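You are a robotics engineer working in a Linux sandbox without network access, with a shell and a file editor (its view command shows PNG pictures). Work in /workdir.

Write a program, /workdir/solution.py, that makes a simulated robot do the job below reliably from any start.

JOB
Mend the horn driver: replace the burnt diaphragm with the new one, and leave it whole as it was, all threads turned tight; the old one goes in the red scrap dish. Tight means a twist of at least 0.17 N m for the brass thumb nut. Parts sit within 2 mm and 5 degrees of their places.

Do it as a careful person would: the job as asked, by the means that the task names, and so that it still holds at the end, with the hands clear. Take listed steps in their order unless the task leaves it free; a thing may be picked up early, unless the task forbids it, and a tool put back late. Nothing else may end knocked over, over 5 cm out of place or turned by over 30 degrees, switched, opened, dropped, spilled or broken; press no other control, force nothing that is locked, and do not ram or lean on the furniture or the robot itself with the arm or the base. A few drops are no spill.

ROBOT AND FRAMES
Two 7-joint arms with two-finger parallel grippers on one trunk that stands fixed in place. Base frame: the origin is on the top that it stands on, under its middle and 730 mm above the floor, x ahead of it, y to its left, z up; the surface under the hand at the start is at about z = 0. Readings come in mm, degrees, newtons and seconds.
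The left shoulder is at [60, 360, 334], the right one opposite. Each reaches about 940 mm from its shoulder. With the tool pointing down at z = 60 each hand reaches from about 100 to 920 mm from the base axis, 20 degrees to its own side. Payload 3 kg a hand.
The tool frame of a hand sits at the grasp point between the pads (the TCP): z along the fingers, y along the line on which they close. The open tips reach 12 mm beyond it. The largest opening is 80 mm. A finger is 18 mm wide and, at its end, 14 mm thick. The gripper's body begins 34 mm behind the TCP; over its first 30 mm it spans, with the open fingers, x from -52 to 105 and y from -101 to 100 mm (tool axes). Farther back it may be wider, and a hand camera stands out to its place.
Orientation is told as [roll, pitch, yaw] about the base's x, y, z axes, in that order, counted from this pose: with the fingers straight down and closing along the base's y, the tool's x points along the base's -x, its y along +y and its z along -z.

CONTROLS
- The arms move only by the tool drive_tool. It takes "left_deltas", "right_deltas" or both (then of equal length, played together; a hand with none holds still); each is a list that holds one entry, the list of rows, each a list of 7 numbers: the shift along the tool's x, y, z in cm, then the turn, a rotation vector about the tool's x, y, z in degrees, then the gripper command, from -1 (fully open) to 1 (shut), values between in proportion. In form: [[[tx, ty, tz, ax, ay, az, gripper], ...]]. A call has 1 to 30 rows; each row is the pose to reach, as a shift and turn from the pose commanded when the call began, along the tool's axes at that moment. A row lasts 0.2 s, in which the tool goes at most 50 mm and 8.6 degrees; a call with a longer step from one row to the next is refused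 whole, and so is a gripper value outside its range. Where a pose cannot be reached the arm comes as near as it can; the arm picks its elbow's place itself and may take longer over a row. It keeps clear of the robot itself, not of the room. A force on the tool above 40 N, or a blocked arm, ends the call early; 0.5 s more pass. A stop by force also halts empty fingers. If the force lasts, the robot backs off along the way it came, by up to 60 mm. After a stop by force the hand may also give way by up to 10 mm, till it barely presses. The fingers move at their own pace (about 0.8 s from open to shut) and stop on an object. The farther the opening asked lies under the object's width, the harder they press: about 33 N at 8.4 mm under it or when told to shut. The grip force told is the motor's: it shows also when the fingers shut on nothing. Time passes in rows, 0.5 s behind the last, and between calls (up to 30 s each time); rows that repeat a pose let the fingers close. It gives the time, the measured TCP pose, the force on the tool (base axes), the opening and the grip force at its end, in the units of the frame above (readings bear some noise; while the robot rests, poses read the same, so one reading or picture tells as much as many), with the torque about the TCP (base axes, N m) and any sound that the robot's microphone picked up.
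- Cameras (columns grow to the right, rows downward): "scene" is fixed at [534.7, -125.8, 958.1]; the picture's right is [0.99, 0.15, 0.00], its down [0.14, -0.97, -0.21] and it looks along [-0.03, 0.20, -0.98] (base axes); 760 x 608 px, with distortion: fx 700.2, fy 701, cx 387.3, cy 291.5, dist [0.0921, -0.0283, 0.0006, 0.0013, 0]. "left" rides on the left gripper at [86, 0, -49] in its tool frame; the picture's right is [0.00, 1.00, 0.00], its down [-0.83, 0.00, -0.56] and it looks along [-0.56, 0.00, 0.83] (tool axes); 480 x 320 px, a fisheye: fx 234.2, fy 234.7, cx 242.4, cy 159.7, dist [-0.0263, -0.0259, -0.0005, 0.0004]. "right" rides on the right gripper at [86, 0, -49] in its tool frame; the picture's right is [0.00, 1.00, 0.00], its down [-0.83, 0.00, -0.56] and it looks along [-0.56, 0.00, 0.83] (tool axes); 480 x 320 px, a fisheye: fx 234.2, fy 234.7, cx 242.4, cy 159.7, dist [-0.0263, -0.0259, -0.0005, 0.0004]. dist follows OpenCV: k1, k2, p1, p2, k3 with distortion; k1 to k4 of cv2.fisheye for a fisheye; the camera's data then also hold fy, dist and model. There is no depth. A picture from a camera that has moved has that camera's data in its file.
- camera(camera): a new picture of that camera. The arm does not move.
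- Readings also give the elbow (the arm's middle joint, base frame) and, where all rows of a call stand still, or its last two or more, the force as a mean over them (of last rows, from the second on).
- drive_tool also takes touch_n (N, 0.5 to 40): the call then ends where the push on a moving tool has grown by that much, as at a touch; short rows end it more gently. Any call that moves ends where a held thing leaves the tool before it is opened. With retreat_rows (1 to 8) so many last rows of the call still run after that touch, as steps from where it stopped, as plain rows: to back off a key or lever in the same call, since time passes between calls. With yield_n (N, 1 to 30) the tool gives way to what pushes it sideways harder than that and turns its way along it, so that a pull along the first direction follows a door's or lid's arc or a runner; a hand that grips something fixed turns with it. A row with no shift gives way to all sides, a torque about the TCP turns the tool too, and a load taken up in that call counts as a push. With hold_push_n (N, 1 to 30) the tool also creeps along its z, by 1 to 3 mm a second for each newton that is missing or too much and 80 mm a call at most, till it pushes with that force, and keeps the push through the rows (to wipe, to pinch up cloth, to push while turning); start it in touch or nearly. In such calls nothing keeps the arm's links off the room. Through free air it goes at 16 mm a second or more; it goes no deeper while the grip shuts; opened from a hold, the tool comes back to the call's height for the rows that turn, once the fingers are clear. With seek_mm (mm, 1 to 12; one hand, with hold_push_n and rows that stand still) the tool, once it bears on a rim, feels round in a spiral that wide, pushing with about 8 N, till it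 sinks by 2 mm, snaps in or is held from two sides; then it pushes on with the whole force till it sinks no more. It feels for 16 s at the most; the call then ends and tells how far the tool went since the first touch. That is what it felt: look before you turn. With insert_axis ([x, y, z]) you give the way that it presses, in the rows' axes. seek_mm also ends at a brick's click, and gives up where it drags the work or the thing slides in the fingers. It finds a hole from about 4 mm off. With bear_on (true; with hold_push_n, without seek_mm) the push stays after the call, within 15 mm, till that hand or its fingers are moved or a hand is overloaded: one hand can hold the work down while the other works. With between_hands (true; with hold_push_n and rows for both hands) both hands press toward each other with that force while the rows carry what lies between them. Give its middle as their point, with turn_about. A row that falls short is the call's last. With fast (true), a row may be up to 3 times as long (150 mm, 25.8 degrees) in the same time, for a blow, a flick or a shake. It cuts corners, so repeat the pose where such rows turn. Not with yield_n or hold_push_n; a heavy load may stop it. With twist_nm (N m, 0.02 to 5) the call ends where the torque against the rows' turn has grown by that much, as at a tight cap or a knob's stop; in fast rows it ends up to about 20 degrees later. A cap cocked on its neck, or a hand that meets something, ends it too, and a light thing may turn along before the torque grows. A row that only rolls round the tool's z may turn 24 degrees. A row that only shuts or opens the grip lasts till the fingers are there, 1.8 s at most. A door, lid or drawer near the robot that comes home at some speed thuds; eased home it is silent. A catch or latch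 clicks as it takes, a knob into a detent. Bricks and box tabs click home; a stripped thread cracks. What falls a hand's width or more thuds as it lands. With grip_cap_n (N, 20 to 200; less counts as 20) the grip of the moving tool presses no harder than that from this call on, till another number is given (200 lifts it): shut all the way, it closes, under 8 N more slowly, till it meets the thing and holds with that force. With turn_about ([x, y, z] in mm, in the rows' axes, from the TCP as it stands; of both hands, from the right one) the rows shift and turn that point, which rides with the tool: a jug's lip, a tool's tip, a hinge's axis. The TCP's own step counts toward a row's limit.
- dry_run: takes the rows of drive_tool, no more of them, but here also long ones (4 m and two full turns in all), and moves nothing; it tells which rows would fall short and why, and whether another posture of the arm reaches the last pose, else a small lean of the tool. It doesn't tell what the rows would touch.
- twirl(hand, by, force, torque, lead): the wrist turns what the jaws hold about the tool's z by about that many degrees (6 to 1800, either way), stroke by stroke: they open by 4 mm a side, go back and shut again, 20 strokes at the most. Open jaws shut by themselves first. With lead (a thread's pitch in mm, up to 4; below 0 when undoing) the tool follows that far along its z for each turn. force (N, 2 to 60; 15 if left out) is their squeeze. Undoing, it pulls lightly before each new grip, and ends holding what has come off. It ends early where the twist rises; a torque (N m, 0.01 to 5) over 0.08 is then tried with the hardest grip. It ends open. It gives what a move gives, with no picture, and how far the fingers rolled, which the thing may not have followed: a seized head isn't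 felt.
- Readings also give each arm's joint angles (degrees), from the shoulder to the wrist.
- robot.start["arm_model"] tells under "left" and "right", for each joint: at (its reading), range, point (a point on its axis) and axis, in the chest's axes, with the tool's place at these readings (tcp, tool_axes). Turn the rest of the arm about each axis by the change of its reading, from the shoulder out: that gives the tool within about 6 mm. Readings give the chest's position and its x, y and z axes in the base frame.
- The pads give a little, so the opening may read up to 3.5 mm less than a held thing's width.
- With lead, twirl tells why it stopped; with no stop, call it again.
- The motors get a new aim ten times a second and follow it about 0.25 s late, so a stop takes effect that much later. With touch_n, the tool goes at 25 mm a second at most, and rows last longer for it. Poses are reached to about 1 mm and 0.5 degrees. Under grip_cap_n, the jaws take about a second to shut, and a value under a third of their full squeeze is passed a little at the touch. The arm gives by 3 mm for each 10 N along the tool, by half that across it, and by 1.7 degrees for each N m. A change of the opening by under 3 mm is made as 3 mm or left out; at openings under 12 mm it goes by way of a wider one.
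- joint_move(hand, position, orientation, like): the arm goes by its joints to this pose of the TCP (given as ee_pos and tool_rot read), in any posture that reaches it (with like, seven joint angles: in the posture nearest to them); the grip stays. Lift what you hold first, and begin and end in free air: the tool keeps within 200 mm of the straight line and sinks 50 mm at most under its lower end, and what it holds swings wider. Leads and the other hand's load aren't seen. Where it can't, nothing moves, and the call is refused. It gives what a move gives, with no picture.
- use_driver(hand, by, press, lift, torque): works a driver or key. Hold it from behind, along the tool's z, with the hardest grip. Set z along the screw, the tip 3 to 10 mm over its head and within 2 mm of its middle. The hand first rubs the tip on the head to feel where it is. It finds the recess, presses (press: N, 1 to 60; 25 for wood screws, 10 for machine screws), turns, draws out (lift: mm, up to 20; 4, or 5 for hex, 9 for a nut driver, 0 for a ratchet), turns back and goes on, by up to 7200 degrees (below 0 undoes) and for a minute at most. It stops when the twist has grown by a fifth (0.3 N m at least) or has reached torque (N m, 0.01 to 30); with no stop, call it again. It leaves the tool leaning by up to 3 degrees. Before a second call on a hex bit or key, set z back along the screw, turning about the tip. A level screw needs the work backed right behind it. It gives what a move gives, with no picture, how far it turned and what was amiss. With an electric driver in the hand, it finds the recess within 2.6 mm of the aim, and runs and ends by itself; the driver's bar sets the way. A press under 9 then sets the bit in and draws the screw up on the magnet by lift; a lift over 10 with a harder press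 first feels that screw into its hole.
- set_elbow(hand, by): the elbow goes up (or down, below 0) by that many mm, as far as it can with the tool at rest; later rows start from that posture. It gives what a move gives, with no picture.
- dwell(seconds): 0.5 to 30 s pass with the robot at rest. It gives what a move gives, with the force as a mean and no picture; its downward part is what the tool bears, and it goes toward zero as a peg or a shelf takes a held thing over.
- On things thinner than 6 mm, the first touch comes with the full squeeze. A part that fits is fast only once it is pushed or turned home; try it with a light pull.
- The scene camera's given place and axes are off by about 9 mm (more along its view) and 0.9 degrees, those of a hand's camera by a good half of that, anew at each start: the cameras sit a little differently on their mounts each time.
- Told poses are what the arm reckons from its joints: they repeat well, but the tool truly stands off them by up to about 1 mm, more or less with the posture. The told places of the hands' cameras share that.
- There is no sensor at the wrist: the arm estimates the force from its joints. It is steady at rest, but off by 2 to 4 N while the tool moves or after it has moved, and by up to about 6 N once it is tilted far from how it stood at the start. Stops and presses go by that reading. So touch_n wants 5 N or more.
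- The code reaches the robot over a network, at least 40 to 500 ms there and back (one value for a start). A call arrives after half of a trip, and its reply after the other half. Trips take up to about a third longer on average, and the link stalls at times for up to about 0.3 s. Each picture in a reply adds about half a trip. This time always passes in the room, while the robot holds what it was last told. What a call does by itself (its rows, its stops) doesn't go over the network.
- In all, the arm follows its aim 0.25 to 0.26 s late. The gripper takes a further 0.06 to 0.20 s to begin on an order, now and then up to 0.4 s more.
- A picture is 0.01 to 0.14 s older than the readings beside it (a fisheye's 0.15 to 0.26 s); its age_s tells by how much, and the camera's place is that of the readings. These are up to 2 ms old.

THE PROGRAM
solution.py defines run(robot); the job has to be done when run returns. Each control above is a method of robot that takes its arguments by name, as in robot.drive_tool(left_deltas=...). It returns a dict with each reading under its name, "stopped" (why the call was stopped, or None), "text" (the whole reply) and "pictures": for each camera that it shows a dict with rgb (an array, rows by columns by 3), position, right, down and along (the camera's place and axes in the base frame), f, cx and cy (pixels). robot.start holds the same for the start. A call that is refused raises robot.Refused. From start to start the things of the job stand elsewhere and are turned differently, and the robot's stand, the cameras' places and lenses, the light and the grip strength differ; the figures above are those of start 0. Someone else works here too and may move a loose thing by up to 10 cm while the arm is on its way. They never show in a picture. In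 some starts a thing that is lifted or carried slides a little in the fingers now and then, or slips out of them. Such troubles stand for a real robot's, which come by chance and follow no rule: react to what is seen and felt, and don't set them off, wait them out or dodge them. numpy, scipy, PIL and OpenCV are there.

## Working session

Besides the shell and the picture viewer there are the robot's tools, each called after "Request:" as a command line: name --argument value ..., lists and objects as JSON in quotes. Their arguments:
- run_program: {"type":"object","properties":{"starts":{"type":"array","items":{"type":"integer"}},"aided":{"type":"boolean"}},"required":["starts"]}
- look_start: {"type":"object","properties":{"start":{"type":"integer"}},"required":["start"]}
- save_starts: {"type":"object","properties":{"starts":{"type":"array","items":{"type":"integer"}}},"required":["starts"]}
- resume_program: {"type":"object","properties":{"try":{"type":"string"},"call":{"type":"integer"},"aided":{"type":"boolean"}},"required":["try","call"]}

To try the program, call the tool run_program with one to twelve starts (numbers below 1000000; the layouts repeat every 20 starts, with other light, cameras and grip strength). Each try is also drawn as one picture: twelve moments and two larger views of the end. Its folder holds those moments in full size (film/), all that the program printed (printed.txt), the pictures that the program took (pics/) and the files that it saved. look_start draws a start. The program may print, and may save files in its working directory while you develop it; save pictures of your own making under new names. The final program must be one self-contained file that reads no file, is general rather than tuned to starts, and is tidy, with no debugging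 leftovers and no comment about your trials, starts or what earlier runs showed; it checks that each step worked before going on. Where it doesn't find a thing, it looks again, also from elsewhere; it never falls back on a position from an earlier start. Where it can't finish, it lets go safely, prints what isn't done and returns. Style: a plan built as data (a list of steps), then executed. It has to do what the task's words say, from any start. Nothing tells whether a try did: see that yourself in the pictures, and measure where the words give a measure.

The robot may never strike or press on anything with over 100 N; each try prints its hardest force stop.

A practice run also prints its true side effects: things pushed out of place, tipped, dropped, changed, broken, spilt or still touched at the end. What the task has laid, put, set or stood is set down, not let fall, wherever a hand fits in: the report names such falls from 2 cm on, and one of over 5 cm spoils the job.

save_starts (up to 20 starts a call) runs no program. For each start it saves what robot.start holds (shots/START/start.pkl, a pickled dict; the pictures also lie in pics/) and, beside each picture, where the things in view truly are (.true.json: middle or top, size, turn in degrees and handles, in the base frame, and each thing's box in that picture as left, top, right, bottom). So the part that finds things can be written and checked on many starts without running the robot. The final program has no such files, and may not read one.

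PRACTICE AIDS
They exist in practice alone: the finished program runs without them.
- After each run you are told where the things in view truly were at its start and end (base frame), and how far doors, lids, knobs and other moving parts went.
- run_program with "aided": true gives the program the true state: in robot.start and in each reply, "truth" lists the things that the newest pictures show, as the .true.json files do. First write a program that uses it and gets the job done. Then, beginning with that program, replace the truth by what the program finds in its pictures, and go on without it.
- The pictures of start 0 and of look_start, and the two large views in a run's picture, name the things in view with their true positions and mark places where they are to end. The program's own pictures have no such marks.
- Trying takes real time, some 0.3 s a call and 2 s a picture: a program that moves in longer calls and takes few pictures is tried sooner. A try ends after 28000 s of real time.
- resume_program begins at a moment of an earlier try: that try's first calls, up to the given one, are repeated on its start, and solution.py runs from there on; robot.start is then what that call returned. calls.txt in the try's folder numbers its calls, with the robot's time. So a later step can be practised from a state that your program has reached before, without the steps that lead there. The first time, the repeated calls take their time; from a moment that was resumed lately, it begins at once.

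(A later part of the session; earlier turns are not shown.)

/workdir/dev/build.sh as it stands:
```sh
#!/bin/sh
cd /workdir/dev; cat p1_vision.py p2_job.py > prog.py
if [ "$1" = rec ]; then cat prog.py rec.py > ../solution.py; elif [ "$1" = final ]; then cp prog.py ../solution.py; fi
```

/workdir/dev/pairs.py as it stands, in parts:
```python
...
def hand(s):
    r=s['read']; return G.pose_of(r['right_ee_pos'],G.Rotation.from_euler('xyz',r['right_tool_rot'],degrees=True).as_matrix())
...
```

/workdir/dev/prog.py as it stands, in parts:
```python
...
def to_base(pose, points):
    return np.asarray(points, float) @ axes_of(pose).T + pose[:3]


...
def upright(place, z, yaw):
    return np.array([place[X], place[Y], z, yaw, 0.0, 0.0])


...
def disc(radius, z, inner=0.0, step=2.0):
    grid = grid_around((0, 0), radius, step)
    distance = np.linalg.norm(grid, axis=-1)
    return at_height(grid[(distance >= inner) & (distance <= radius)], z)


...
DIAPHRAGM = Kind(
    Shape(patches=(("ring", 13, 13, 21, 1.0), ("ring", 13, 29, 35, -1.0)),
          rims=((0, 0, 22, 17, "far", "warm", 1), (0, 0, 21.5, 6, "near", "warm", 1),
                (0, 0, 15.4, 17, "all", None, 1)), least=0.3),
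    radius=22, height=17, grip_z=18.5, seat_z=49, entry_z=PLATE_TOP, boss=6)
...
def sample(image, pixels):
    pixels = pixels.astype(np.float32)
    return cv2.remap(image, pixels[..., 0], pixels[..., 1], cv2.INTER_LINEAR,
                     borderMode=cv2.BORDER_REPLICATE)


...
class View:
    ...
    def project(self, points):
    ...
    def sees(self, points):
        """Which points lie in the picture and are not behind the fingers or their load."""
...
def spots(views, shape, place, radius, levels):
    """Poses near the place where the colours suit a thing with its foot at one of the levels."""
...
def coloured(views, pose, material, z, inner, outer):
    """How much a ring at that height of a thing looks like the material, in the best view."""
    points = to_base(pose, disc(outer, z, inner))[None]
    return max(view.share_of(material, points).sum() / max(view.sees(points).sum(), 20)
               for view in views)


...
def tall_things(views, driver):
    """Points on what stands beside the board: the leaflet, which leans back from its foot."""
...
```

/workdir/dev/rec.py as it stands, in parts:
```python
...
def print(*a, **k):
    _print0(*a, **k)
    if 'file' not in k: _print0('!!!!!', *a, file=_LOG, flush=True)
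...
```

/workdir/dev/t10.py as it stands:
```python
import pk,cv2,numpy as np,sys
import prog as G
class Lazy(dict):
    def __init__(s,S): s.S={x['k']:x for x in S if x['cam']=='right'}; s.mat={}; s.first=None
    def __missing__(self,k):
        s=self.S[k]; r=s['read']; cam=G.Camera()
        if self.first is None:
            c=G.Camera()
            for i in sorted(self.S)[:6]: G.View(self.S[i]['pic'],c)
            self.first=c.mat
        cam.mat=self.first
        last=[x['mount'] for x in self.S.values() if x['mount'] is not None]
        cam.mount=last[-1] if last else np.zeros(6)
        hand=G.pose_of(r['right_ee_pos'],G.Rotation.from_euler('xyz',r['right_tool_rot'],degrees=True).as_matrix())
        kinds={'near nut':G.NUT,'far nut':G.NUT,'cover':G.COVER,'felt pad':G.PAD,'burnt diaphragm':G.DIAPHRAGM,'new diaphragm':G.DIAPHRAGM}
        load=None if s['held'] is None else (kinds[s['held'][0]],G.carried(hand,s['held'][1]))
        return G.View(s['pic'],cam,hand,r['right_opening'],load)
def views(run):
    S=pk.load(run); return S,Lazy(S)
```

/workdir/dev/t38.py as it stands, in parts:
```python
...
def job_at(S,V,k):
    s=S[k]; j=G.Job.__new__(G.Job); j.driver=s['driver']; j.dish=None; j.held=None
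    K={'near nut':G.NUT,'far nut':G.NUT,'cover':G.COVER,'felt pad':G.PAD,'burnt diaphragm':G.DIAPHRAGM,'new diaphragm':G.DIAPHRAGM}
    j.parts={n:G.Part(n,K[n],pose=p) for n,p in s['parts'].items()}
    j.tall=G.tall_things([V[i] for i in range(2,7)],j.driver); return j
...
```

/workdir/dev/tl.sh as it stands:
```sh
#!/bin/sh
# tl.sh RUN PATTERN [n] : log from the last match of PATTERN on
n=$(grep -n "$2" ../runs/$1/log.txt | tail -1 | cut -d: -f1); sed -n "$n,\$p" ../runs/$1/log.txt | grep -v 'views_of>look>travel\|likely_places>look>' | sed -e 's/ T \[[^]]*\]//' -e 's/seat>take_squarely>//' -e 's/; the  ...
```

```bash
cd /workdir/dev; sed -n '481,$p' p2_job.py
```

```text
        part.pose = self.refit(part, [*views, view], part.pose)
        yaw, hand = hand[YAW], carried(part.pose, grasp)
        hand[YAW] = nearest_turn(hand[YAW], yaw, 360)
        self.move(shifted(hand, z=6), step=4, touch_n=8)
        overlap = part.kind.height - part.kind.grip_z + TIP_REACH
        if self.move(hand, step=1.5, touch_n=6):
            self.arm.settle(hand)
        if np.linalg.norm((self.arm.pose - hand)[:3]) > overlap - 5:
            raise Trouble(f"the fingers met something on the way to the {part.name}")

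    def note_hold(self, part):
        """The jaws have centred and squared the part along their line; the rest is as seen.

        A part that is pitched more than the hand can make up for is noted as pitched just that
        much: set down on its edge in that way, it topples flat.
        """
        kind, seen = part.kind, seen_from(self.arm.pose, part.pose)
        lean = np.clip(seen[LEAN_Y] if seen[LEAN_Y] < 80 else -90, -max(PITCHES), -min(PITCHES))
        rest = np.radians(seen[LEAN_Y] - lean)
        middle = to_base(seen, (0, 0, kind.middle)) * (1, 0, 1)
        yaw = nearest_turn(seen[YAW], 0, 180) if kind.shape.period else 0.0
        depth = kind.middle * abs(np.cos(rest)) + kind.radius * abs(np.sin(rest))
        self.held, self.hold = part, shifted(np.r_[middle, yaw, 0, lean], z=-depth)
        self.askew, part.tried = tilt_of(seen) > FLAT, ()

    def take(self, part, views):
        kind = part.kind
        self.reach_for(part, views)
        self.arm.jaws(0, grip_cap_n=LIGHT_GRIP)
        if not self.arm.holds(kind):
            raise Trouble(f"the fingers did not get hold of the {part.name}")
        self.note_hold(part)
        hand = self.arm.aim
        clear = 8 + (kind.entry_z - kind.seat_z if apart(hand, self.driver) < 60 else 0)
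        if not self.move(hand + (0, 0, clear, 0, 0, 0), step=3, touch_n=15):
            self.move(hand, step=2, touch_n=10)
            self.held = None
            raise Trouble(f"the {part.name} is stuck")
        self.rise()

    def take_squarely(self, part, views):
        """Take the part straight and the right way up, setting it down in between if need be."""
        for _ in range(4):
            plain = support(views, self.shape_at(part, part.pose), part.pose) > WELL_SEEN
            doubtful = part.fallen and (self.is_propped(part) or not plain)
            self.take(part, views)
            if self.askew or doubtful:
                self.lay_aside()
            elif part.upturned:
                self.turn_over()
            else:
                return
            views = self.find(part)
        raise Trouble(f"the {part.name} cannot be taken the right way up")

    def hand_for(self, pose):
        """The hand's pose that puts the held part at the pose."""
        axes = axes_of(pose) @ axes_of(self.hold).T
        hand = pose_of(pose[:3] - axes @ self.hold[:3], axes)
        return turned_to(hand, nearest_turn(hand[YAW], pose[YAW], 360))

    def placings(self, pose, spacing):
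        """The hand's poses that put the held part there, turned by multiples of the spacing."""
        yaws = usable_yaws(pose, pose[YAW], spacing)
        return [self.hand_for(turned_to(pose, yaw)) for yaw in yaws]

    def measure_slide(self, view):
        """See how far the held part has slid down between the fingers, and allow for it."""
        kind, view.load = self.held.kind, None
        pinch = min(1.0, view.opening / (2 * kind.radius)) if kind.squash else 1.0
        holds = [self.hold - (0, 0, slide, 0, 0, 0) for slide in np.arange(0, 10, 0.5)]
        shares = [support([view], kind.shape, carried(view.hand, hold), 1.0, pinch)
                  for hold in holds]
        best = int(np.argmax(shares))
        if shares[best] > max(shares[:4]) + 0.15:
            self.hold = holds[best]

    def release(self, pose):
        """Draw the fingers off the part, and feel that it has not stayed on one of them."""
        part, self.held, hand = self.held, None, self.arm.aim
        part.pose, part.fallen, width = pose, False, 2 * part.kind.radius
        self.arm.jaws(width + 12)
        if self.clinging:
            self.move(pitched(hand - (0, 0, 4, 0, 0, 0), 12), step=1, touch_n=25)
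        self.move(shifted(hand, z=24), step=8)
        self.arm.jaws(width - 12, grip_cap_n=LIGHT_GRIP)
        self.clinging = self.arm.holds(part.kind)
        if self.clinging:
            self.held = part
            raise Trouble(f"the {part.name} clings to a finger")
        self.rise()

    def set_down(self, hand):
        """Lower the held part till it bears, about where the hand has that pose, and let go."""
        self.travel(hand + (0, 0, 17, 0, 0, 0))
        if self.move(hand - (0, 0, 20, 0, 0, 0), step=1, touch_n=6):
            raise Trouble(f"there is nothing under the {self.held.name}")
        early = self.arm.pose[Z] - hand[Z]
        if early > 8:
            self.hold[Z] -= early
            raise Trouble(f"the {self.held.name} has slid down or bears on something")
        self.release(carried(hand, self.hold))

    def bare_places(self, places):
        """Those of the places that a look shows to be bare, each with the hand's pose there."""
        kind = self.held.kind
        for x, y in places:
            spot = shifted(self.driver, x, y)
            ground, level = ("wood", BOARD_TOP) if over_board(self.driver, spot[:3]) else ("mat", 0)
            spot[Z] += level
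            if all(apart(spot, other.pose) > kind.radius + other.kind.radius + 14
                   for other in self.lying()):
                hands = self.placings(spot, kind.shape.period or 30)
                hand = self.roomiest(hands, 2 * kind.radius + 12)
                view = self.look_before(hand)
                if all(is_bare(view, shifted(spot, x, y), ground, radius + 8)
                       for x, y, radius, _, _ in kind.solids):
                    yield spot, hand
        raise Trouble(f"there is no bare place for the {self.held.name}")

    def lay_aside(self):
        """Set the held part on a bare place of the board, or else of the mat."""
        places = filter(None, (self.held.aside, *SPARE_PLACES))
        self.set_down(next(self.bare_places(places))[1])

    def turn_over(self):
        """Pass the held part to the left hand, which takes its other side and sets it down."""
        part, left, kind = self.held, self.left, self.held.kind
        spot, _ = next(self.bare_places(SPARE_PLACES))
        meeting = turned_to(shifted(self.driver, *MEETING_PLACE), 0)
        cross, opening = -45 if kind.shape.period else -90, 2 * kind.radius + 16
        self.travel(meeting)
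        try:
            self.arm.swing(meeting + (0, 0, 0, -45, 90, 0))
            self.check_held()
            grasp = np.array([0, 0, kind.boss + kind.height - kind.grip_z, cross, 180, 0])
            hand = carried(carried(self.arm.pose, self.hold), grasp)
            near = shifted(hand, z=150)
            left.asked_opening = opening
            left.move(upright(near, LEFT_REST[Z], 0))
            left.swing(near)
            left.move(shifted(hand, z=35))
            left.move(hand, step=3, touch_n=12)
            left.jaws(0, grip_cap_n=LIGHT_GRIP)
            if not left.holds(kind):
                raise Trouble(f"the left hand did not get hold of the {part.name}")
            self.held, part.pose = None, spot
            self.arm.jaws(opening)
            self.move(shifted(self.arm.aim, z=150), step=15)
            self.arm.swing(upright(RIGHT_REST, RIGHT_REST[Z], 0))
            hand = shifted(turned_to(spot, spot[YAW] + cross), z=kind.grip_z)
            left.swing(raised(hand, meeting[Z] - 70))
            left.move(shifted(hand, z=40))
            left.move(shifted(hand, z=14), step=5, touch_n=10)
            left.move(shifted(hand, z=-10), step=1, touch_n=6)
        finally:
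            left.jaws(opening)
            left.move(shifted(left.aim, z=40), step=8)
            self.rest_left()

    def rest_left(self):
        self.left.move(raised(self.left.aim, LEFT_REST[Z]))
        self.left.move(upright(LEFT_REST, LEFT_REST[Z], 0))

    # ------------------------------------------------------------ the steps

    def survey(self):
        """Move the left arm aside, find the driver, and calibrate the hand's camera on it."""
        self.rest_left()
        self.arm.jaws(80)
        self.move(upright(self.arm.aim, max(self.arm.aim[Z], SURVEY_Z), self.arm.aim[YAW]))
        scene = View(self.robot.camera(camera="scene")["pictures"]["scene"], self.scene_camera)
        ahead = [upright((x, y), 0, 0) for x, y in ((450, 0), (450, -250), (450, 200), (650, -100))]
        for place in spots([scene], MAGNET, ahead[0], 400, [0]) + ahead:
            view = self.look(upright(place, SURVEY_Z, heading_to(place)))
            pose = self.driver_in(view, place, 220)
            if pose is not None:
                break
        else:
            raise Trouble("the driver was not found")
        views = [self.look(pitched(shifted(upright(pose, z, heading_to(pose) + yaw), x=30), pitch))
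                 for yaw, z, pitch in CALIBRATION_VIEWS]
        fits = [(view, self.driver_in(view, pose, 50)) for view in views]
        fits = [(view, own) for view, own in fits if own is not None]
        if len(fits) < 3:
            raise Trouble("the driver could not be made out from enough sides")
        self.driver = calibrate(*zip(*fits))
        if support([view for view, _ in fits], WHOLE_DRIVER, self.driver) < SEEN:
            self.camera.mount = np.zeros(6)
            raise Trouble("the pictures of the driver do not agree")
        self.driver[YAW] = nearest_turn(self.driver[YAW], heading_to(self.driver), 180)
        self.tall = tall_things(views, self.driver)
        for part in self.parts.values():
            if not part.shiny:
                part.pose = shifted(self.driver, x=part.seat_x,
                                    z=COVER_TOP if part.kind is NUT else part.kind.seat_z)

    def driver_in(self, view, place, radius):
        """The whole driver as one picture shows it near the place, or None."""
        for spot in spots([view], MAGNET, place, radius, [place[Z]]) + [place]:
            pose = fit_turn([view], WHOLE_DRIVER, spot, 25, 15)
            if support([view], WHOLE_DRIVER, pose) > SEEN and abs(pose[Z]) < 30:
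                return pose
        return None

    def unscrew(self, nut):
        """Turn the nut off its thread and lift it."""
        views = self.find(nut)
        if not self.is_seated(nut):
            return
        self.reach_for(nut, views)
        start, sweep = heading_to(nut.pose) + WRIST_TURNS[0], np.ptp(WRIST_TURNS)
        top = self.seat_of(nut)[Z] + NUT.grip_z
        needed = int(np.ceil(360 * THREAD_TURNS / sweep))
        for count in range(1, needed + 5):
            rise = np.clip(top - self.arm.aim[Z], 0, THREAD_PITCH * sweep / 360)
            self.arm.stroke(start, sweep, rise, HARD_GRIP if count == 1 else LIGHT_GRIP)
            if not self.arm.holds(NUT):
                raise Trouble(f"the fingers lost the {nut.name}")
            if count >= needed:
                hand = self.arm.aim
                if self.arm.move(shifted(hand, z=6), step=1, touch_n=8):
                    self.held, self.hold = nut, upright((0, 0), -NUT.grip_z, 0)
                    self.move(shifted(hand, z=16), step=3)
                    return
                self.arm.move(hand)
        raise Trouble(f"the {nut.name} does not come off")

    def park(self, part):
        """Lay the part on the board, and see that nothing has come along under it."""
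        if self.held is not part:
            self.take(part, self.find(part))
        self.lay_aside()
        self.find(part)
        if self.is_propped(part):
            raise Trouble(f"the {part.name} does not lie flat on the bench")

    def scrap(self, part):
        """Lay the part in the scrap dish."""
        self.find_dish()
        if self.held is not part:
            views = self.find(part)
            if self.in_dish(part.pose) and not part.fallen:
                return
            self.take(part, views)
        middle = shifted(self.dish, z=DISH_FLOOR)
        middle[YAW] = nearest_turn(middle[YAW], self.driver[YAW], 180)
        hand = self.roomiest(self.placings(middle, 30), 2 * part.kind.radius + 12)
        if coloured([self.look_before(hand)], middle, "dish", 0, 0, 36) < 0.7:
            raise Trouble("the scrap dish is no longer where it was")
        self.set_down(hand)
        self.find(part)
        if not self.in_dish(part.pose):
            raise Trouble(f"the {part.name} is not in the dish")

    def seat(self, part):
        """Put the part in its place in the driver."""
        if self.held is not None:
            self.lay_aside()
        if self.jolted and part.beneath:
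            if part.fallen:
                self.park(part)
            self.centre(self.parts[part.beneath])
        views = self.find(part)
        if self.is_seated(part) and not part.fallen:
            return
        self.take_squarely(part, views)
        view = self.look_before(self.driver)
        self.check_driver(view)
        self.measure_slide(view)
        seat = self.seat_of(part)
        hand = self.placings(seat, 180)[0]
        above = hand + (0, 0, part.kind.entry_z - part.kind.seat_z + 4, 0, 0, 0)
        self.travel(above + (0, 0, 8, 0, 0, 0))
        if self.move(above, step=1.5, touch_n=6):
            self.arm.settle(above)
            self.move(hand - (0, 0, 4, 0, 0, 0), step=1.2, touch_n=6)
        if self.arm.pose[Z] > hand[Z] + 1.5:
            self.arm.seek()
            self.check_held()
        if self.arm.pose[Z] > hand[Z] + 2.5:
            raise Trouble(f"the {part.name} does not go into its place")
        self.release(seat)
        self.find(part)
        if not self.is_seated(part):
            raise Trouble(f"the {part.name} does not sit in its place")

    def centre(self, part):
        """Nudge a part that has play into the middle of its seat, by two pinches crosswise."""
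        self.seat(part)
        seat, width = self.seat_of(part), 2 * part.kind.radius
        if apart(part.pose, seat) > 1.0:
            for yaw in usable_yaws(seat, seat[YAW] + 45, 90)[:2]:
                hand = shifted(turned_to(seat, yaw), z=part.kind.grip_z + 1.5)
                self.arm.asked_opening = width + 12
                self.travel(hand)
                self.arm.settle(hand)
                self.arm.jaws(width - 3, grip_cap_n=LIGHT_GRIP)
                self.arm.jaws(width + 12)
            self.find(part)
        if not self.is_seated(part) or apart(part.pose, self.seat_of(part)) > 1.5:
            raise Trouble(f"the {part.name} lies off the middle")
        self.jolted = False

    def tighten(self, nut):
        """Run the nut down its thread, then turn it with a hard grip till it bears the twist."""
        views = self.find(nut)
        if not self.is_seated(nut):
            self.seat(nut)
            views = self.find(nut)
        self.reach_for(nut, views)
        start, sweep = heading_to(nut.pose) + WRIST_TURNS[1], np.ptp(WRIST_TURNS)
        bottom = self.driver[Z] + COVER_TOP + NUT.grip_z
        needed = int(np.ceil(360 * THREAD_TURNS / sweep))
        for count in range(1, needed + 4):
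            sink = np.clip(self.arm.aim[Z] - bottom, 0, THREAD_PITCH * sweep / 360)
            self.arm.stroke(start, -sweep, -sink, LIGHT_GRIP)
            if not self.arm.holds(NUT):
                raise Trouble(f"the fingers lost the {nut.name}")
            if count >= needed and self.bears_twist():
                break
        else:
            raise Trouble(f"the {nut.name} does not get tight")
        nut.pose[Z] = self.driver[Z] + COVER_TOP
        self.find(nut)
        if not self.is_seated(nut) or nut.pose[Z] > self.driver[Z] + COVER_TOP + 2:
            raise Trouble(f"the {nut.name} is not down on the cover")

    def bears_twist(self):
        """Turn the nut hard, then twice measure the twist that falls away as the jaws open."""
        start = heading_to(self.arm.aim) + 30
        self.arm.stroke(start, -45, 0.0, HARD_GRIP, pace=4)
        twists = []
        for count in range(10):
            self.arm.stroke(start - 7 * count, -12, 0.0, HARD_GRIP, pace=3)
            loaded = self.arm.read("torque")[Z]
            self.arm.jaws(2 * NUT.radius + 10)
            twists.append(loaded - self.arm.read("torque")[Z])
            if sum(twist > TIGHT_TWIST for twist in twists) == 2:
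                return True
        return False

    def inspect(self, scrap):
        """See that the driver is whole and the scrap still in its dish, and lift the hand clear."""
        self.scrap(scrap)
        if support(self.find_driver(), WHOLE_DRIVER, self.driver) < SEEN:
            raise Trouble("the driver does not look whole")
        self.travel(upright(self.driver, SURVEY_Z, self.driver[YAW]))

    def recover(self):
        """After trouble: open the fingers unless they carry something, and go up."""
        self.arm.aim = self.arm.pose
        if self.held is None:
            self.arm.jaws(max(self.arm.asked_opening, self.arm.read("opening") + 12))
        self.rise()

    def let_go(self):
        """Leave the hand empty and clear of things."""
        try:
            self.recover()
            if self.held is not None:
                self.lay_aside()
        except (Trouble, self.robot.Refused):
            if self.held is not None:
                self.arm.move(upright(self.arm.aim, 10, self.arm.aim[YAW]), step=2, touch_n=6)
                self.arm.jaws(80)
                self.arm.move(raised(self.arm.aim, CARRY_Z), step=15)


PLAN = (
    (Job.survey,),
    (Job.unscrew, "near nut"), (Job.park, "near nut"),
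    (Job.unscrew, "far nut"), (Job.park, "far nut"),
    (Job.park, "cover"),
    (Job.park, "felt pad"),
    (Job.scrap, "burnt diaphragm"),
    (Job.seat, "new diaphragm"),
    (Job.seat, "felt pad"), (Job.centre, "felt pad"),
    (Job.seat, "cover"),
    (Job.seat, "near nut"), (Job.tighten, "near nut"),
    (Job.seat, "far nut"), (Job.tighten, "far nut"),
    (Job.inspect, "burnt diaphragm"),
)
TRIES = 8


def described(step):
    return " ".join((step[0].__name__, *step[1:]))


def carry_out(job, step):
    """Do one step, trying again after trouble; tell whether it got done."""
    action, *names = step
    for attempt in range(TRIES):
        try:
            if attempt:
                job.recover()
            action(job, *(job.parts[name] for name in names))
            return True
        except (Trouble, job.robot.Refused) as trouble:
            print(f"{described(step)}: {trouble}")
    return False


def run(robot):
    job = Job(robot)
    for number, step in enumerate(PLAN):
        if not carry_out(job, step):
            job.let_go()
            print("Not done:", ", ".join(described(rest) for rest in PLAN[number:]))
            return
    print("The horn driver is mended.")
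```

```bash
cd /workdir/dev; ./build.sh final; cat ../runs/021_start28/printed.txt | head -30; ./tl.sh 021_start28 'scrap>find_dish' 70 200; cat t43.py; cat pk.py
```

```text
seat new diaphragm: the new diaphragm was not found
seat new diaphragm: the new diaphragm was not found
seat new diaphragm: the new diaphragm was not found
seat new diaphragm: the new diaphragm was not found
seat new diaphragm: the new diaphragm was not found
seat new diaphragm: the new diaphragm was not found
seat new diaphragm: the new diaphragm was not found
seat new diaphragm: the new diaphragm was not found
Not done: seat new diaphragm, seat felt pad, centre felt pad, seat cover, seat near nut, tighten near nut, seat far nut, tighten far nut, inspect burnt diaphragm
147 PIC 33 scrap>find_dish>search>views_of>look>snap
    DISH [530.6, 158.5, 0.4, 180.0, 0.0, 0.0] ([530.0, 158.0, 20.0], 1.0)
149 PIC 34 scrap>F>views_of>look>snap
151 PIC 35 scrap>F>views_of>look>snap
    FOUND s=0.90 c=0.67 burnt diaphragm  [417.8, 6.6, 49.4, 45.2, 0.0, 0.0] | err [0.8, -0.4, -0.1] true [417.0, 7.0, 58.0] yaw 45.0 tilt 0
152 t 380.0 scrap>take>reach_for>travel>mv 3  [417.8, 6.8, 135.7] [-0.1, 0.0, 45.1] F [0.8, 1.4, 1.2] op 59.8 0.0 j [135, -8, 32, 6]  
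153 t 382.5 scrap>take>reach_for>travel>mv 9 {t10} [417.7, 6.6, 96.4] [-0.1, 0.0, 45.2] F [0.3, 0.4, 2.9] op 59.8 0.2 j [135, -11, 27, 9]  
154 PIC 36 scrap>take>reach_for>snap
155 t 384.9 scrap>take>reach_for>mv 7 {t8} [417.9, 6.0, 74.4] [-0.1, 0.0, 45.2] F [-0.2, -0.2, 2.0] op 59.8 0.0 j [134, -13, 25, 10]  
156 t 386.8 scrap>take>reach_for>mv 6 {t6} [418.2, 6.3, 68.5] [-0.1, 0.0, 45.2] F [-0.1, 0.3, 1.9] op 59.8 0.0 j [134, -14, 24, 10]  
157 t 387.9 scrap>take>reach_for>settle>move 2  [417.3, 6.5, 68.5] [-0.1, 0.0, 45.2] F [-0.3, 0.4, 2.0] op 59.8 0.1 j [134, -14, 24, 10]  
158 t 389.0 scrap>take>reach_for>settle>move 2  [417.3, 6.5, 68.5] [-0.1, 0.0, 45.2] F [-0.3, 0.4, 2.0] op 59.8 0.0 j [134, -14, 24, 10]  
    REACHED burnt diaphragm  [417.7, 6.5, 49.4, 45.2, 0.0, 0.0] | err [0.7, -0.5, -0.1] true [417.0, 7.0, 58.0] yaw 45.0 tilt 0
159 t 390.7 scrap>take>jaws 1 {g21.0} [417.3, 6.5, 68.4] [-0.1, 0.0, 45.2] F [-0.4, 0.5, 2.1] op 43.5 18.3 j [134, -14, 24, 10]  
160 t 392.6 scrap>take>mv 6 {t15} [417.2, 6.5, 82.2] [-0.1, 0.0, 45.2] F [0.1, -0.1, 0.1] op 43.5 18.2 j [134, -13, 26, 10]  
161 t 394.2 scrap>take>rise>mv 5  [417.6, 7.2, 135.5] [-0.1, 0.0, 45.2] F [1.3, 1.0, 1.3] op 43.5 18.8 j [135, -8, 32, 6]  
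162 t 396.5 scrap>look_before>look>travel>mv 8  [559.6, 158.7, 135.7] [0.3, -0.1, -0.1] F [0.1, -2.1, 0.0] op 43.5 18.7 j [84, -6, 53, 50]  
163 PIC 37 scrap>look_before>look>snap
164 t 398.1 scrap>set_down>travel>mv 3  [529.9, 159.2, 135.9] [-0.1, 0.0, 0.0] F [1.5, -0.9, 1.4] op 43.5 18.1 j [90, -7, 50, 52]  
165 t 402.6 scrap>set_down>travel>mv 19 {t10} [530.1, 158.9, 50.1] [0.0, 0.0, -0.1] F [1.4, 1.3, 1.5] op 43.5 18.2 j [89, -8, 43, 52]  
166 t 407.3 scrap>set_down>mv 20 {t6} [529.9, 158.9, 32.6] [-0.1, 0.0, -0.1] F [0.6, 0.1, 4.2] op 43.5 18.5 j [88, -8, 42, 52]  
167 t 409.0 scrap>set_down>mv 19 {t6} [530.4, 159.1, 32.6] [-0.1, 0.1, -0.1] F [1.1, 0.6, 0.8] op 43.5 18.4 j [88, -8, 42, 52] STOP  5  touch
168 t 410.1 scrap>set_down>release>jaws 1  [530.3, 159.2, 32.5] [-0.1, 0.1, -0.1] F [1.1, 0.6, 0.4] op 56.4 0.0 j [88, -8, 42, 52]  
169 t 411.7 scrap>set_down>release>mv 5  [529.9, 159.1, 56.5] [-0.1, 0.1, -0.1] F [0.0, -0.9, 1.0] op 56.4 0.0 j [89, -8, 44, 52]  
170 t 413.4 scrap>set_down>release>jaws 1 {g21.0} [529.9, 159.2, 56.3] [-0.1, 0.1, -0.1] F [0.1, -0.9, 1.0] op 32.3 0.1 j [89, -8, 44, 52]  
171 t 415.5 scrap>set_down>release>rise>mv 7  [530.0, 158.3, 134.3] [-0.1, 0.1, -0.1] F [0.6, -0.2, -1.0] op 32.3 0.0 j [90, -6, 50, 52]  
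174 PIC 38 scrap>F>views_of>look>snap
176 PIC 39 scrap>F>views_of>look>snap
    FOUND s=0.76 c=0.63 burnt diaphragm  [531.2, 159.1, 13.4, 0.0, 0.0, 0.0] | err [1.2, 0.1, -0.1] true [530.0, 159.0, 22.0] yaw 0.0 tilt 0
===== seat new diaphragm real 1688
180 PIC 41 seat>F>views_of>look>snap
182 PIC 42 seat>F>views_of>look>snap
!!!!! seat new diaphragm: the new diaphragm was not found
200 t 475.5 recover>jaws 1  [613.7, 204.7, 230.3] [0.0, 3.7, -134.6] F [1.0, 1.4, 1.0] op 79.6 0.1 j [53, -56, 80, -162]  
204 PIC 50 seat>F>views_of>look>snap
206 PIC 51 seat>F>views_of>look>snap
!!!!! seat new diaphragm: the new diaphragm was not found
213 t 499.6 recover>jaws 1  [615.0, 205.4, 229.8] [-3.1, -1.0, 115.0] F [0.7, 0.7, 2.4] op 79.6 0.1 j [52, -42, 77, -56]  
217 PIC 56 seat>F>views_of>look>snap
219 PIC 57 seat>F>views_of>look>snap
!!!!! seat new diaphragm: the new diaphragm was not found
241 t 563.4 recover>jaws 1  [614.9, 204.5, 229.7] [-2.3, 2.6, -175.1] F [-0.6, 1.7, 0.4] op 79.6 0.0 j [52, -54, 80, -123]  
245 PIC 66 seat>F>views_of>look>snap
247 PIC 67 seat>F>views_of>look>snap
!!!!! seat new diaphragm: the new diaphragm was not found
254 t 586.8 recover>jaws 1  [614.6, 205.7, 230.0] [-1.4, -2.7, 75.5] F [1.1, 0.1, 0.5] op 79.6 0.1 j [52, -40, 77, -17]  
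258 PIC 72 seat>F>views_of>look>snap
260 PIC 73 seat>F>views_of>look>snap
!!!!! seat new diaphragm: the new diaphragm was not found
282 t 647.5 recover>jaws 1  [615.7, 204.7, 230.4] [-3.6, 0.5, 144.9] F [-0.5, 1.2, 1.8] op 79.6 0.1 j [52, -52, 79, -83]  
286 PIC 82 seat>F>views_of>look>snap
288 PIC 83 seat>F>views_of>look>snap
!!!!! seat new diaphragm: the new diaphragm was not found
310 t 710.7 recover>jaws 1  [614.6, 206.2, 230.6] [-0.5, 3.1, -144.8] F [0.2, 0.5, 2.5] op 79.6 0.0 j [50, -59, 83, -152]  
314 PIC 92 seat>F>views_of>look>snap
316 PIC 93 seat>F>views_of>look>snap
!!!!! seat new diaphragm: the new diaphragm was not found
323 t 734.4 recover>jaws 1  [615.0, 205.0, 229.6] [-2.8, -1.7, 105.0] F [0.0, 0.7, 1.1] op 79.6 0.1 j [52, -46, 78, -44]  
327 PIC 98 seat>F>views_of>look>snap
329 PIC 99 seat>F>views_of>look>snap
!!!!! seat new diaphragm: the new diaphragm was not found
351 t 797.5 let_go>recover>jaws 1  [614.6, 205.4, 229.9] [-2.6, 2.3, 175.0] F [1.1, -0.4, 0.9] op 79.6 0.0 j [52, -54, 81, -113]  
!!!!! Not done: seat new diaphragm, seat felt pad, centre felt pad, seat cover, seat near nut, tighten near nut, seat far nut, tighten far nut, inspect burnt diaphragm
import t10,t38,pk,re,time,numpy as np,prog as G,sys
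np.set_printoptions(precision=1,suppress=True,linewidth=170)
def find(run,k,name,dropped=True,show=6):
    S,V=t10.views(run)
    j=t38.job_at(S,V,k+1); j.slant=0; part=j.parts[name]; part.dropped=dropped
    for n,p in j.parts.items(): p.seat_x={'near nut':-39,'far nut':39}.get(n,0); p.shiny={'new':True,'bur':False}.get(n[:3])
    vs=[V[k],V[k+1]]; place=G.shifted(G.upright(vs[1].hand,9,vs[1].hand[3]),x=-30)
    j.likely_places=lambda s,l:[place]; j.views_of=lambda p,h:vs
    t0=time.time()
    try: j.find(part)
    except G.Trouble as e: print(run,k,e); return
    print(run,k,name,part.pose,'tilt',round(G.tilt_of(part.pose)),'upturned',part.upturned,'t',round(time.time()-t0))
    op=min(2*part.kind.radius+16,80); R=[]
    things=j.obstacles(part.pose,part)
    for hand,h in j.grasps(part):
        c=np.array([G.crowding(hand,op,p) for p in things]); R.append(((c**2).sum()+(G.cramp(hand)/6)**2+(G.backbend(hand)/6)**2+h,h,hand,c))
    for cost,h,hand,c in sorted(R,key=lambda r:r[0])[:show]:
        print('   %.0f h%.0f'%(cost,h),hand,'seen',G.seen_from(hand,part.pose)[4:],'bb %.0f cr %.0f'%(G.backbend(hand),G.cramp(hand)),c)
C={}
if __name__=='__main__':
    find('018_start31',53,'felt pad'); find('018_start30',44,'felt pad',show=3)
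    find('018_start22',77,'near nut',show=3); find('018_start22',85,'near nut',show=1); find('018_start24',67,'near nut',show=3); find('018_start24',75,'near nut',show=1); find('018_start26',31,'cover');find('018_start26',24,'cover')
    find('013_start57',42,'felt pad',False)
import pickle, numpy as np, cv2
def load(run):
    out=[]
    with open('/workdir/runs/%s/snaps.pk'%run,'rb') as f:
        while True:
            try: out.append(pickle.load(f))
            except EOFError: return out
def bgr(s): return np.ascontiguousarray(s['pic']['rgb'][...,::-1])
def tru(s,names=('diaph','nut','cover','pad')):
    return [(t['name'],t['centre'],t.get('yaw'),t.get('tilt')) for t in s['truth'] or [] if 'centre' in t and any(n in t['name'] for n in names)]
def show(run,ks,cols=3,scale=1.0,out='/workdir/pics/s.png'):
    S=load(run); ims=[]
    for k in ks:
        im=bgr(S[k]).copy(); im=cv2.resize(im,(int(480*scale),int(320*scale)),interpolation=cv2.INTER_CUBIC); cv2.putText(im,'%d t=%s'%(k,S[k]['read'].get('clock')),(5,18),0,.55,(0,255,255),2); ims.append(im)
    while len(ims)%cols: ims.append(ims[0]*0)
    cv2.imwrite(out,np.vstack([np.hstack(ims[i:i+cols]) for i in range(0,len(ims),cols)]))
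    return S
if __name__=='__main__':
    import sys
    ks=[int(a) for a in sys.argv[2:]]; S=show(sys.argv[1],ks)
    for k in ks: print(k,S[k]['tag'],tru(S[k]))
```

```bash
cd /workdir/dev; python3 pk.py 021_start28 40 41 42 50 51 57 | cut -c1-300; cat t10.py t38.py | head -60
```

```text
40 seat>_find>find>search>likely_places>look>snap [('new diaphragm', [619.0, -1.0, 9.0], 14.0, 0), ('felt pad', [353.0, -101.0, 15.0], 45.0, 0), ('driver cover', [287.0, -54.0, 21.0], 45.0, 0), ('brass thumb nut', [370.0, -165.0, 16.0], -60.0, 0), ('brass thumb nut', [402.0, -138.0, 16.0], -60.0, 0)
41 seat>_find>find>search>views_of>look>snap [('new diaphragm', [619.0, -1.0, 9.0], 14.0, 0), ('felt pad', [353.0, -101.0, 15.0], 45.0, 0), ('driver cover', [287.0, -54.0, 21.0], 45.0, 0), ('brass thumb nut', [370.0, -165.0, 16.0], -60.0, 0), ('brass thumb nut', [402.0, -138.0, 16.0], -60.0, 0), ('b
42 seat>_find>find>search>views_of>look>snap [('new diaphragm', [619.0, -1.0, 9.0], 14.0, 0), ('driver cover', [287.0, -54.0, 21.0], 45.0, 0), ('brass thumb nut', [370.0, -165.0, 16.0], -60.0, 0), ('brass thumb nut', [402.0, -138.0, 16.0], -60.0, 0), ('burnt diaphragm', [530.0, 159.0, 22.0], 0.0, 0)
50 seat>_find>find>search>views_of>look>snap [('new diaphragm', [619.0, -1.0, 9.0], 14.0, 0), ('driver cover', [287.0, -54.0, 21.0], 45.0, 0), ('brass thumb nut', [370.0, -165.0, 16.0], -60.0, 0), ('brass thumb nut', [402.0, -138.0, 16.0], -60.0, 0), ('burnt diaphragm', [530.0, 159.0, 22.0], 0.0, 0)
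51 seat>_find>find>search>views_of>look>snap [('new diaphragm', [619.0, -1.0, 9.0], 14.0, 0), ('driver cover', [287.0, -54.0, 21.0], 45.0, 0), ('brass thumb nut', [370.0, -165.0, 16.0], -60.0, 0), ('brass thumb nut', [402.0, -138.0, 16.0], -60.0, 0), ('burnt diaphragm', [530.0, 159.0, 22.0], 0.0, 0)
57 seat>_find>find>search>views_of>look>snap [('new diaphragm', [619.0, -1.0, 9.0], 14.0, 0), ('driver cover', [287.0, -54.0, 21.0], 45.0, 0), ('brass thumb nut', [370.0, -165.0, 16.0], -60.0, 0), ('brass thumb nut', [402.0, -138.0, 16.0], -60.0, 0), ('burnt diaphragm', [530.0, 159.0, 22.0], 0.0, 0)
import pk,cv2,numpy as np,sys
import prog as G
class Lazy(dict):
    def __init__(s,S): s.S={x['k']:x for x in S if x['cam']=='right'}; s.mat={}; s.first=None
    def __missing__(self,k):
        s=self.S[k]; r=s['read']; cam=G.Camera()
        if self.first is None:
            c=G.Camera()
            for i in sorted(self.S)[:6]: G.View(self.S[i]['pic'],c)
            self.first=c.mat
        cam.mat=self.first
        last=[x['mount'] for x in self.S.values() if x['mount'] is not None]
        cam.mount=last[-1] if last else np.zeros(6)
        hand=G.pose_of(r['right_ee_pos'],G.Rotation.from_euler('xyz',r['right_tool_rot'],degrees=True).as_matrix())
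        kinds={'near nut':G.NUT,'far nut':G.NUT,'cover':G.COVER,'felt pad':G.PAD,'burnt diaphragm':G.DIAPHRAGM,'new diaphragm':G.DIAPHRAGM}
        load=None if s['held'] is None else (kinds[s['held'][0]],G.carried(hand,s['held'][1]))
        return G.View(s['pic'],cam,hand,r['right_opening'],load)
def views(run):
    S=pk.load(run); return S,Lazy(S)
import t10,numpy as np,prog as G,pk
np.set_printoptions(precision=1,suppress=True,linewidth=170)
def job_at(S,V,k):
    s=S[k]; j=G.Job.__new__(G.Job); j.driver=s['driver']; j.dish=None; j.held=None
    K={'near nut':G.NUT,'far nut':G.NUT,'cover':G.COVER,'felt pad':G.PAD,'burnt diaphragm':G.DIAPHRAGM,'new diaphragm':G.DIAPHRAGM}
    j.parts={n:G.Part(n,K[n],pose=p) for n,p in s['parts'].items()}
    j.tall=G.tall_things([V[i] for i in range(2,7)],j.driver); return j
if __name__=='__main__':
  S,V=t10.views('013_start57'); j=job_at(S,V,43); part=j.parts['felt pad']; kind=part.kind
  print({n:p.pose for n,p in j.parts.items()})
  R=[]
  for pitch in (0,20,-20):
    for yaw in G.usable_yaws(part.pose,45,15):
        hand=G.pitched(G.shifted(G.turned_to(part.pose,yaw),z=kind.grip_z+abs(pitch)/10),pitch)
        c=[G.crowding(hand,56,p) for p in j.obstacles(hand,part)]
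        R.append((sum(x*x for x in c)+(G.cramp(hand)/6)**2+abs(pitch),pitch,yaw,G.tilt_of(hand),np.array(c)))
  for r in sorted(R,key=lambda r:r[0])[:10]: print(round(r[0]),r[1],round(r[2]),round(r[3]),r[4])
  print([s['k'] for s in S if 'lay_aside' in s['tag']])
```

View /workdir/pics/s.png

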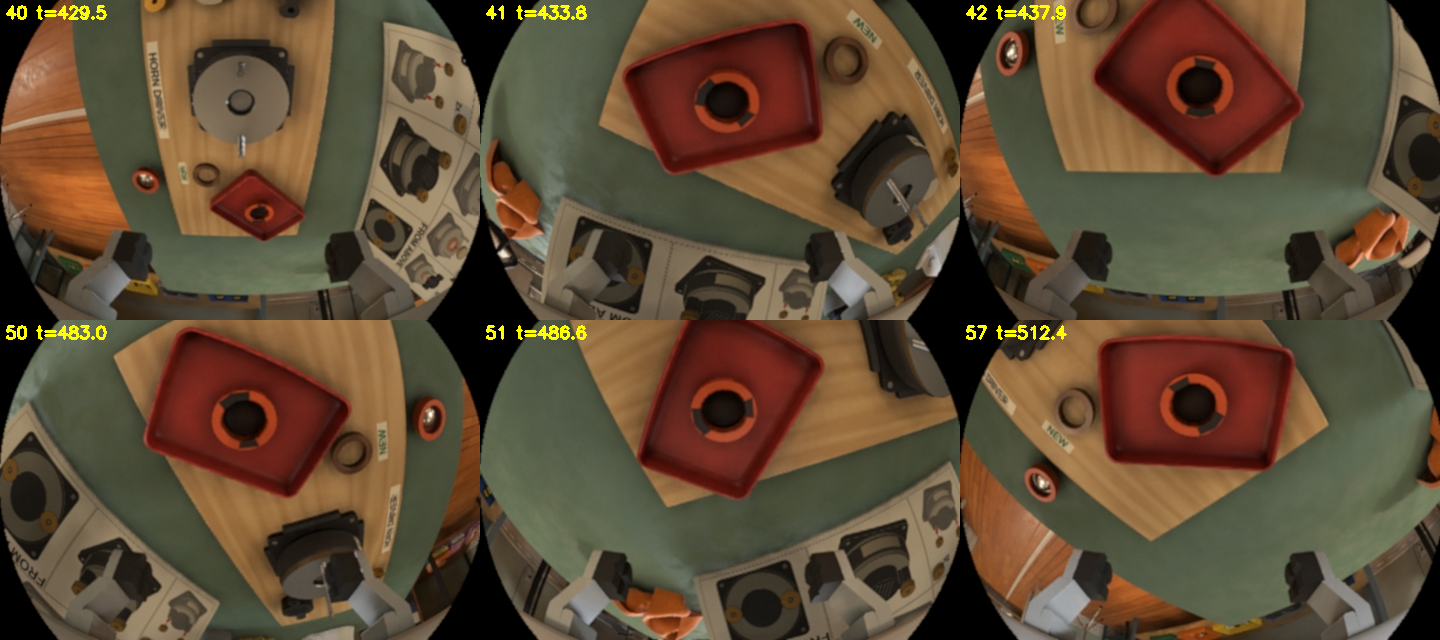

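```bash
cd /workdir/dev; cat > t50.py <<'E'
import t10,t38,numpy as np,prog as G
np.set_printoptions(precision=2,suppress=True,linewidth=170)
S,V=t10.views('021_start28')
j=t38.job_at(S,V,41)
print('tall near',(np.linalg.norm(j.tall[:,:2]-(619,-1),axis=1)).min(), len(j.tall))
import dataclasses
sh=dataclasses.replace(G.DIAPHRAGM.shape,least=0.05)
for k in [s['k'] for s in S if 'likely_places>look' in s['tag'] and 40<=s['k']<66]:
    v=V[k]; p=G.upright((619,-1),0,0)
    c=G.coloured([v],p,'ring',13,13,21); c2=G.coloured([v],p,'ring',13,29,35)
    pts=G.to_base(p,G.disc(21,17,16))[None]
    t=G.sample(v.tones,v.project(pts))[0]
    print(k,v.hand[:4],'ring %.2f out %.2f'%(c,c2),'seen',v.sees(pts).mean().round(2),np.median(t,0),[s[:2].round() for s in G.spots([v],G.DIAPHRAGM.shape,v.hand,240,[9])])
E
python3 t50.py
```

```text
tall near 8.707693245395323 4068
40 [417.4   5.8 228.7  45.2] ring 0.91 out 0.00 seen 1.0 [ 0.42 -0.06 -0.29] [array([536., 165.]), array([610.,  -3.])]
43 [ 416.6    5.4  229.  -134.7] ring 0.92 out 0.00 seen 0.27 [ 0.44 -0.08 -0.2 ] []
44 [ 367.9 -129.1  228.5   45. ] ring 0.97 out 0.00 seen 1.0 [ 0.42 -0.03 -0.34] []
45 [579.5  84.4 229.   45.4] ring 0.87 out 0.00 seen 1.0 [ 0.5  -0.   -0.26] [array([616.,  -1.]), array([530., 161.])]
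46 [ 579.2   84.3  229.7 -134.6] ring 0.90 out 0.00 seen 1.0 [ 0.51 -0.01 -0.19] [array([620.,   3.]), array([528., 159.])]
47 [613.9  204.7  230.3   45.31] ring 0.00 out 0.00 seen 0.0 [-0.31 -0.17 -0.76] [array([533., 162.])]
48 [ 613.7  204.7  230.3 -134.5] ring 0.89 out 0.00 seen 1.0 [ 0.46  0.01 -0.43] [array([623.,   6.]), array([529., 158.])]
49 [416.8   7.6 230.5 115.1] ring 0.82 out 0.00 seen 1.0 [ 0.47 -0.01 -0.25] [array([534., 165.]), array([614.,  -3.])]
52 [ 367.9 -126.7  231.3  114.9] ring 0.89 out 0.00 seen 1.0 [ 0.4  -0.01 -0.29] []
53 [579.7  84.3 230.3 114.9] ring 0.96 out 0.00 seen 0.65 [ 0.58  0.11 -0.34] [array([529., 161.]), array([619.,   1.])]
54 [615.   205.8  230.2  114.97] ring 0.00 out 0.00 seen 0.0 [ 0.05  0.07 -0.19] [array([528., 159.])]
55 [417.6   6.1 228.8   5. ] ring 0.97 out 0.00 seen 1.0 [ 0.45 -0.02 -0.33] [array([611.,  -1.]), array([539., 163.])]
58 [ 417.4    6.   229.8 -174.8] ring 0.00 out 0.00 seen 0.0 [0.01 0.   0.15] [array([528., 161.])]
59 [ 368.9 -128.6  229.5    5.2] ring 0.96 out 0.00 seen 1.0 [ 0.43 -0.02 -0.41] []
60 [ 368.5 -128.8  229.4 -174.8] ring 0.00 out 0.00 seen 0.0 [-0.02 -0.1  -0.54] []
61 [579.8  84.7 229.6   5. ] ring 0.84 out 0.00 seen 1.0 [ 0.43 -0.06 -0.24] [array([617.,   2.]), array([531., 160.])]
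62 [ 580.1   84.6  229.5 -174.9] ring 0.92 out 0.00 seen 1.0 [ 0.53  0.01 -0.22] [array([621.,   2.]), array([529., 160.])]
63 [615.1  204.7  229.4    4.95] ring 0.79 out 0.00 seen 1.0 [ 0.34 -0.11 -0.33] [array([616.,   6.]), array([534., 158.])]
64 [ 615.    204.4   229.6  -174.95] ring 0.88 out 0.00 seen 1.0 [ 0.52  0.05 -0.42] [array([622.,   5.]), array([526., 157.])]
65 [418.2   6.8 231.   75.3] ring 0.94 out 0.00 seen 1.0 [ 0.45 -0.04 -0.28] [array([533., 166.]), array([611.,  -2.])]
```

```bash
cd /workdir/dev; cat > t51.py <<'E'
import t10,t38,numpy as np,prog as G,cv2,sys,glob,os
ims=[]
for run in sys.argv[1:]:
    S,V=t10.views(run)
    d=[s['driver'] for s in S if s['driver'] is not None][0]
    tall=G.tall_things([V[i] for i in range(2,7)],d)
    im=np.zeros((300,300,3),np.uint8)+40
    def px(p): return (int((p[0]-d[0]+450)/3),int((d[1]+450-p[1])/3))
    for p in tall: cv2.circle(im,px(p),1,(int(min(255,p[2])),255-int(min(255,p[2])),255),-1)
    c=G.to_base(d,[(x*275,y*110-5,0) for x,y in((1,1),(1,-1),(-1,-1),(-1,1))])
    cv2.polylines(im,[np.array([px(p) for p in c])],True,(0,200,0))
    cv2.putText(im,run,(3,14),0,.45,(255,255,255))
    ims.append(im)
while len(ims)%6: ims.append(ims[0]*0)
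cv2.imwrite('/workdir/pics/s.png',np.vstack([np.hstack(ims[i:i+6]) for i in range(0,len(ims),6)]))
E
python3 t51.py $(ls ../runs | grep '^02[01]_')
```

```text
(no output)
```

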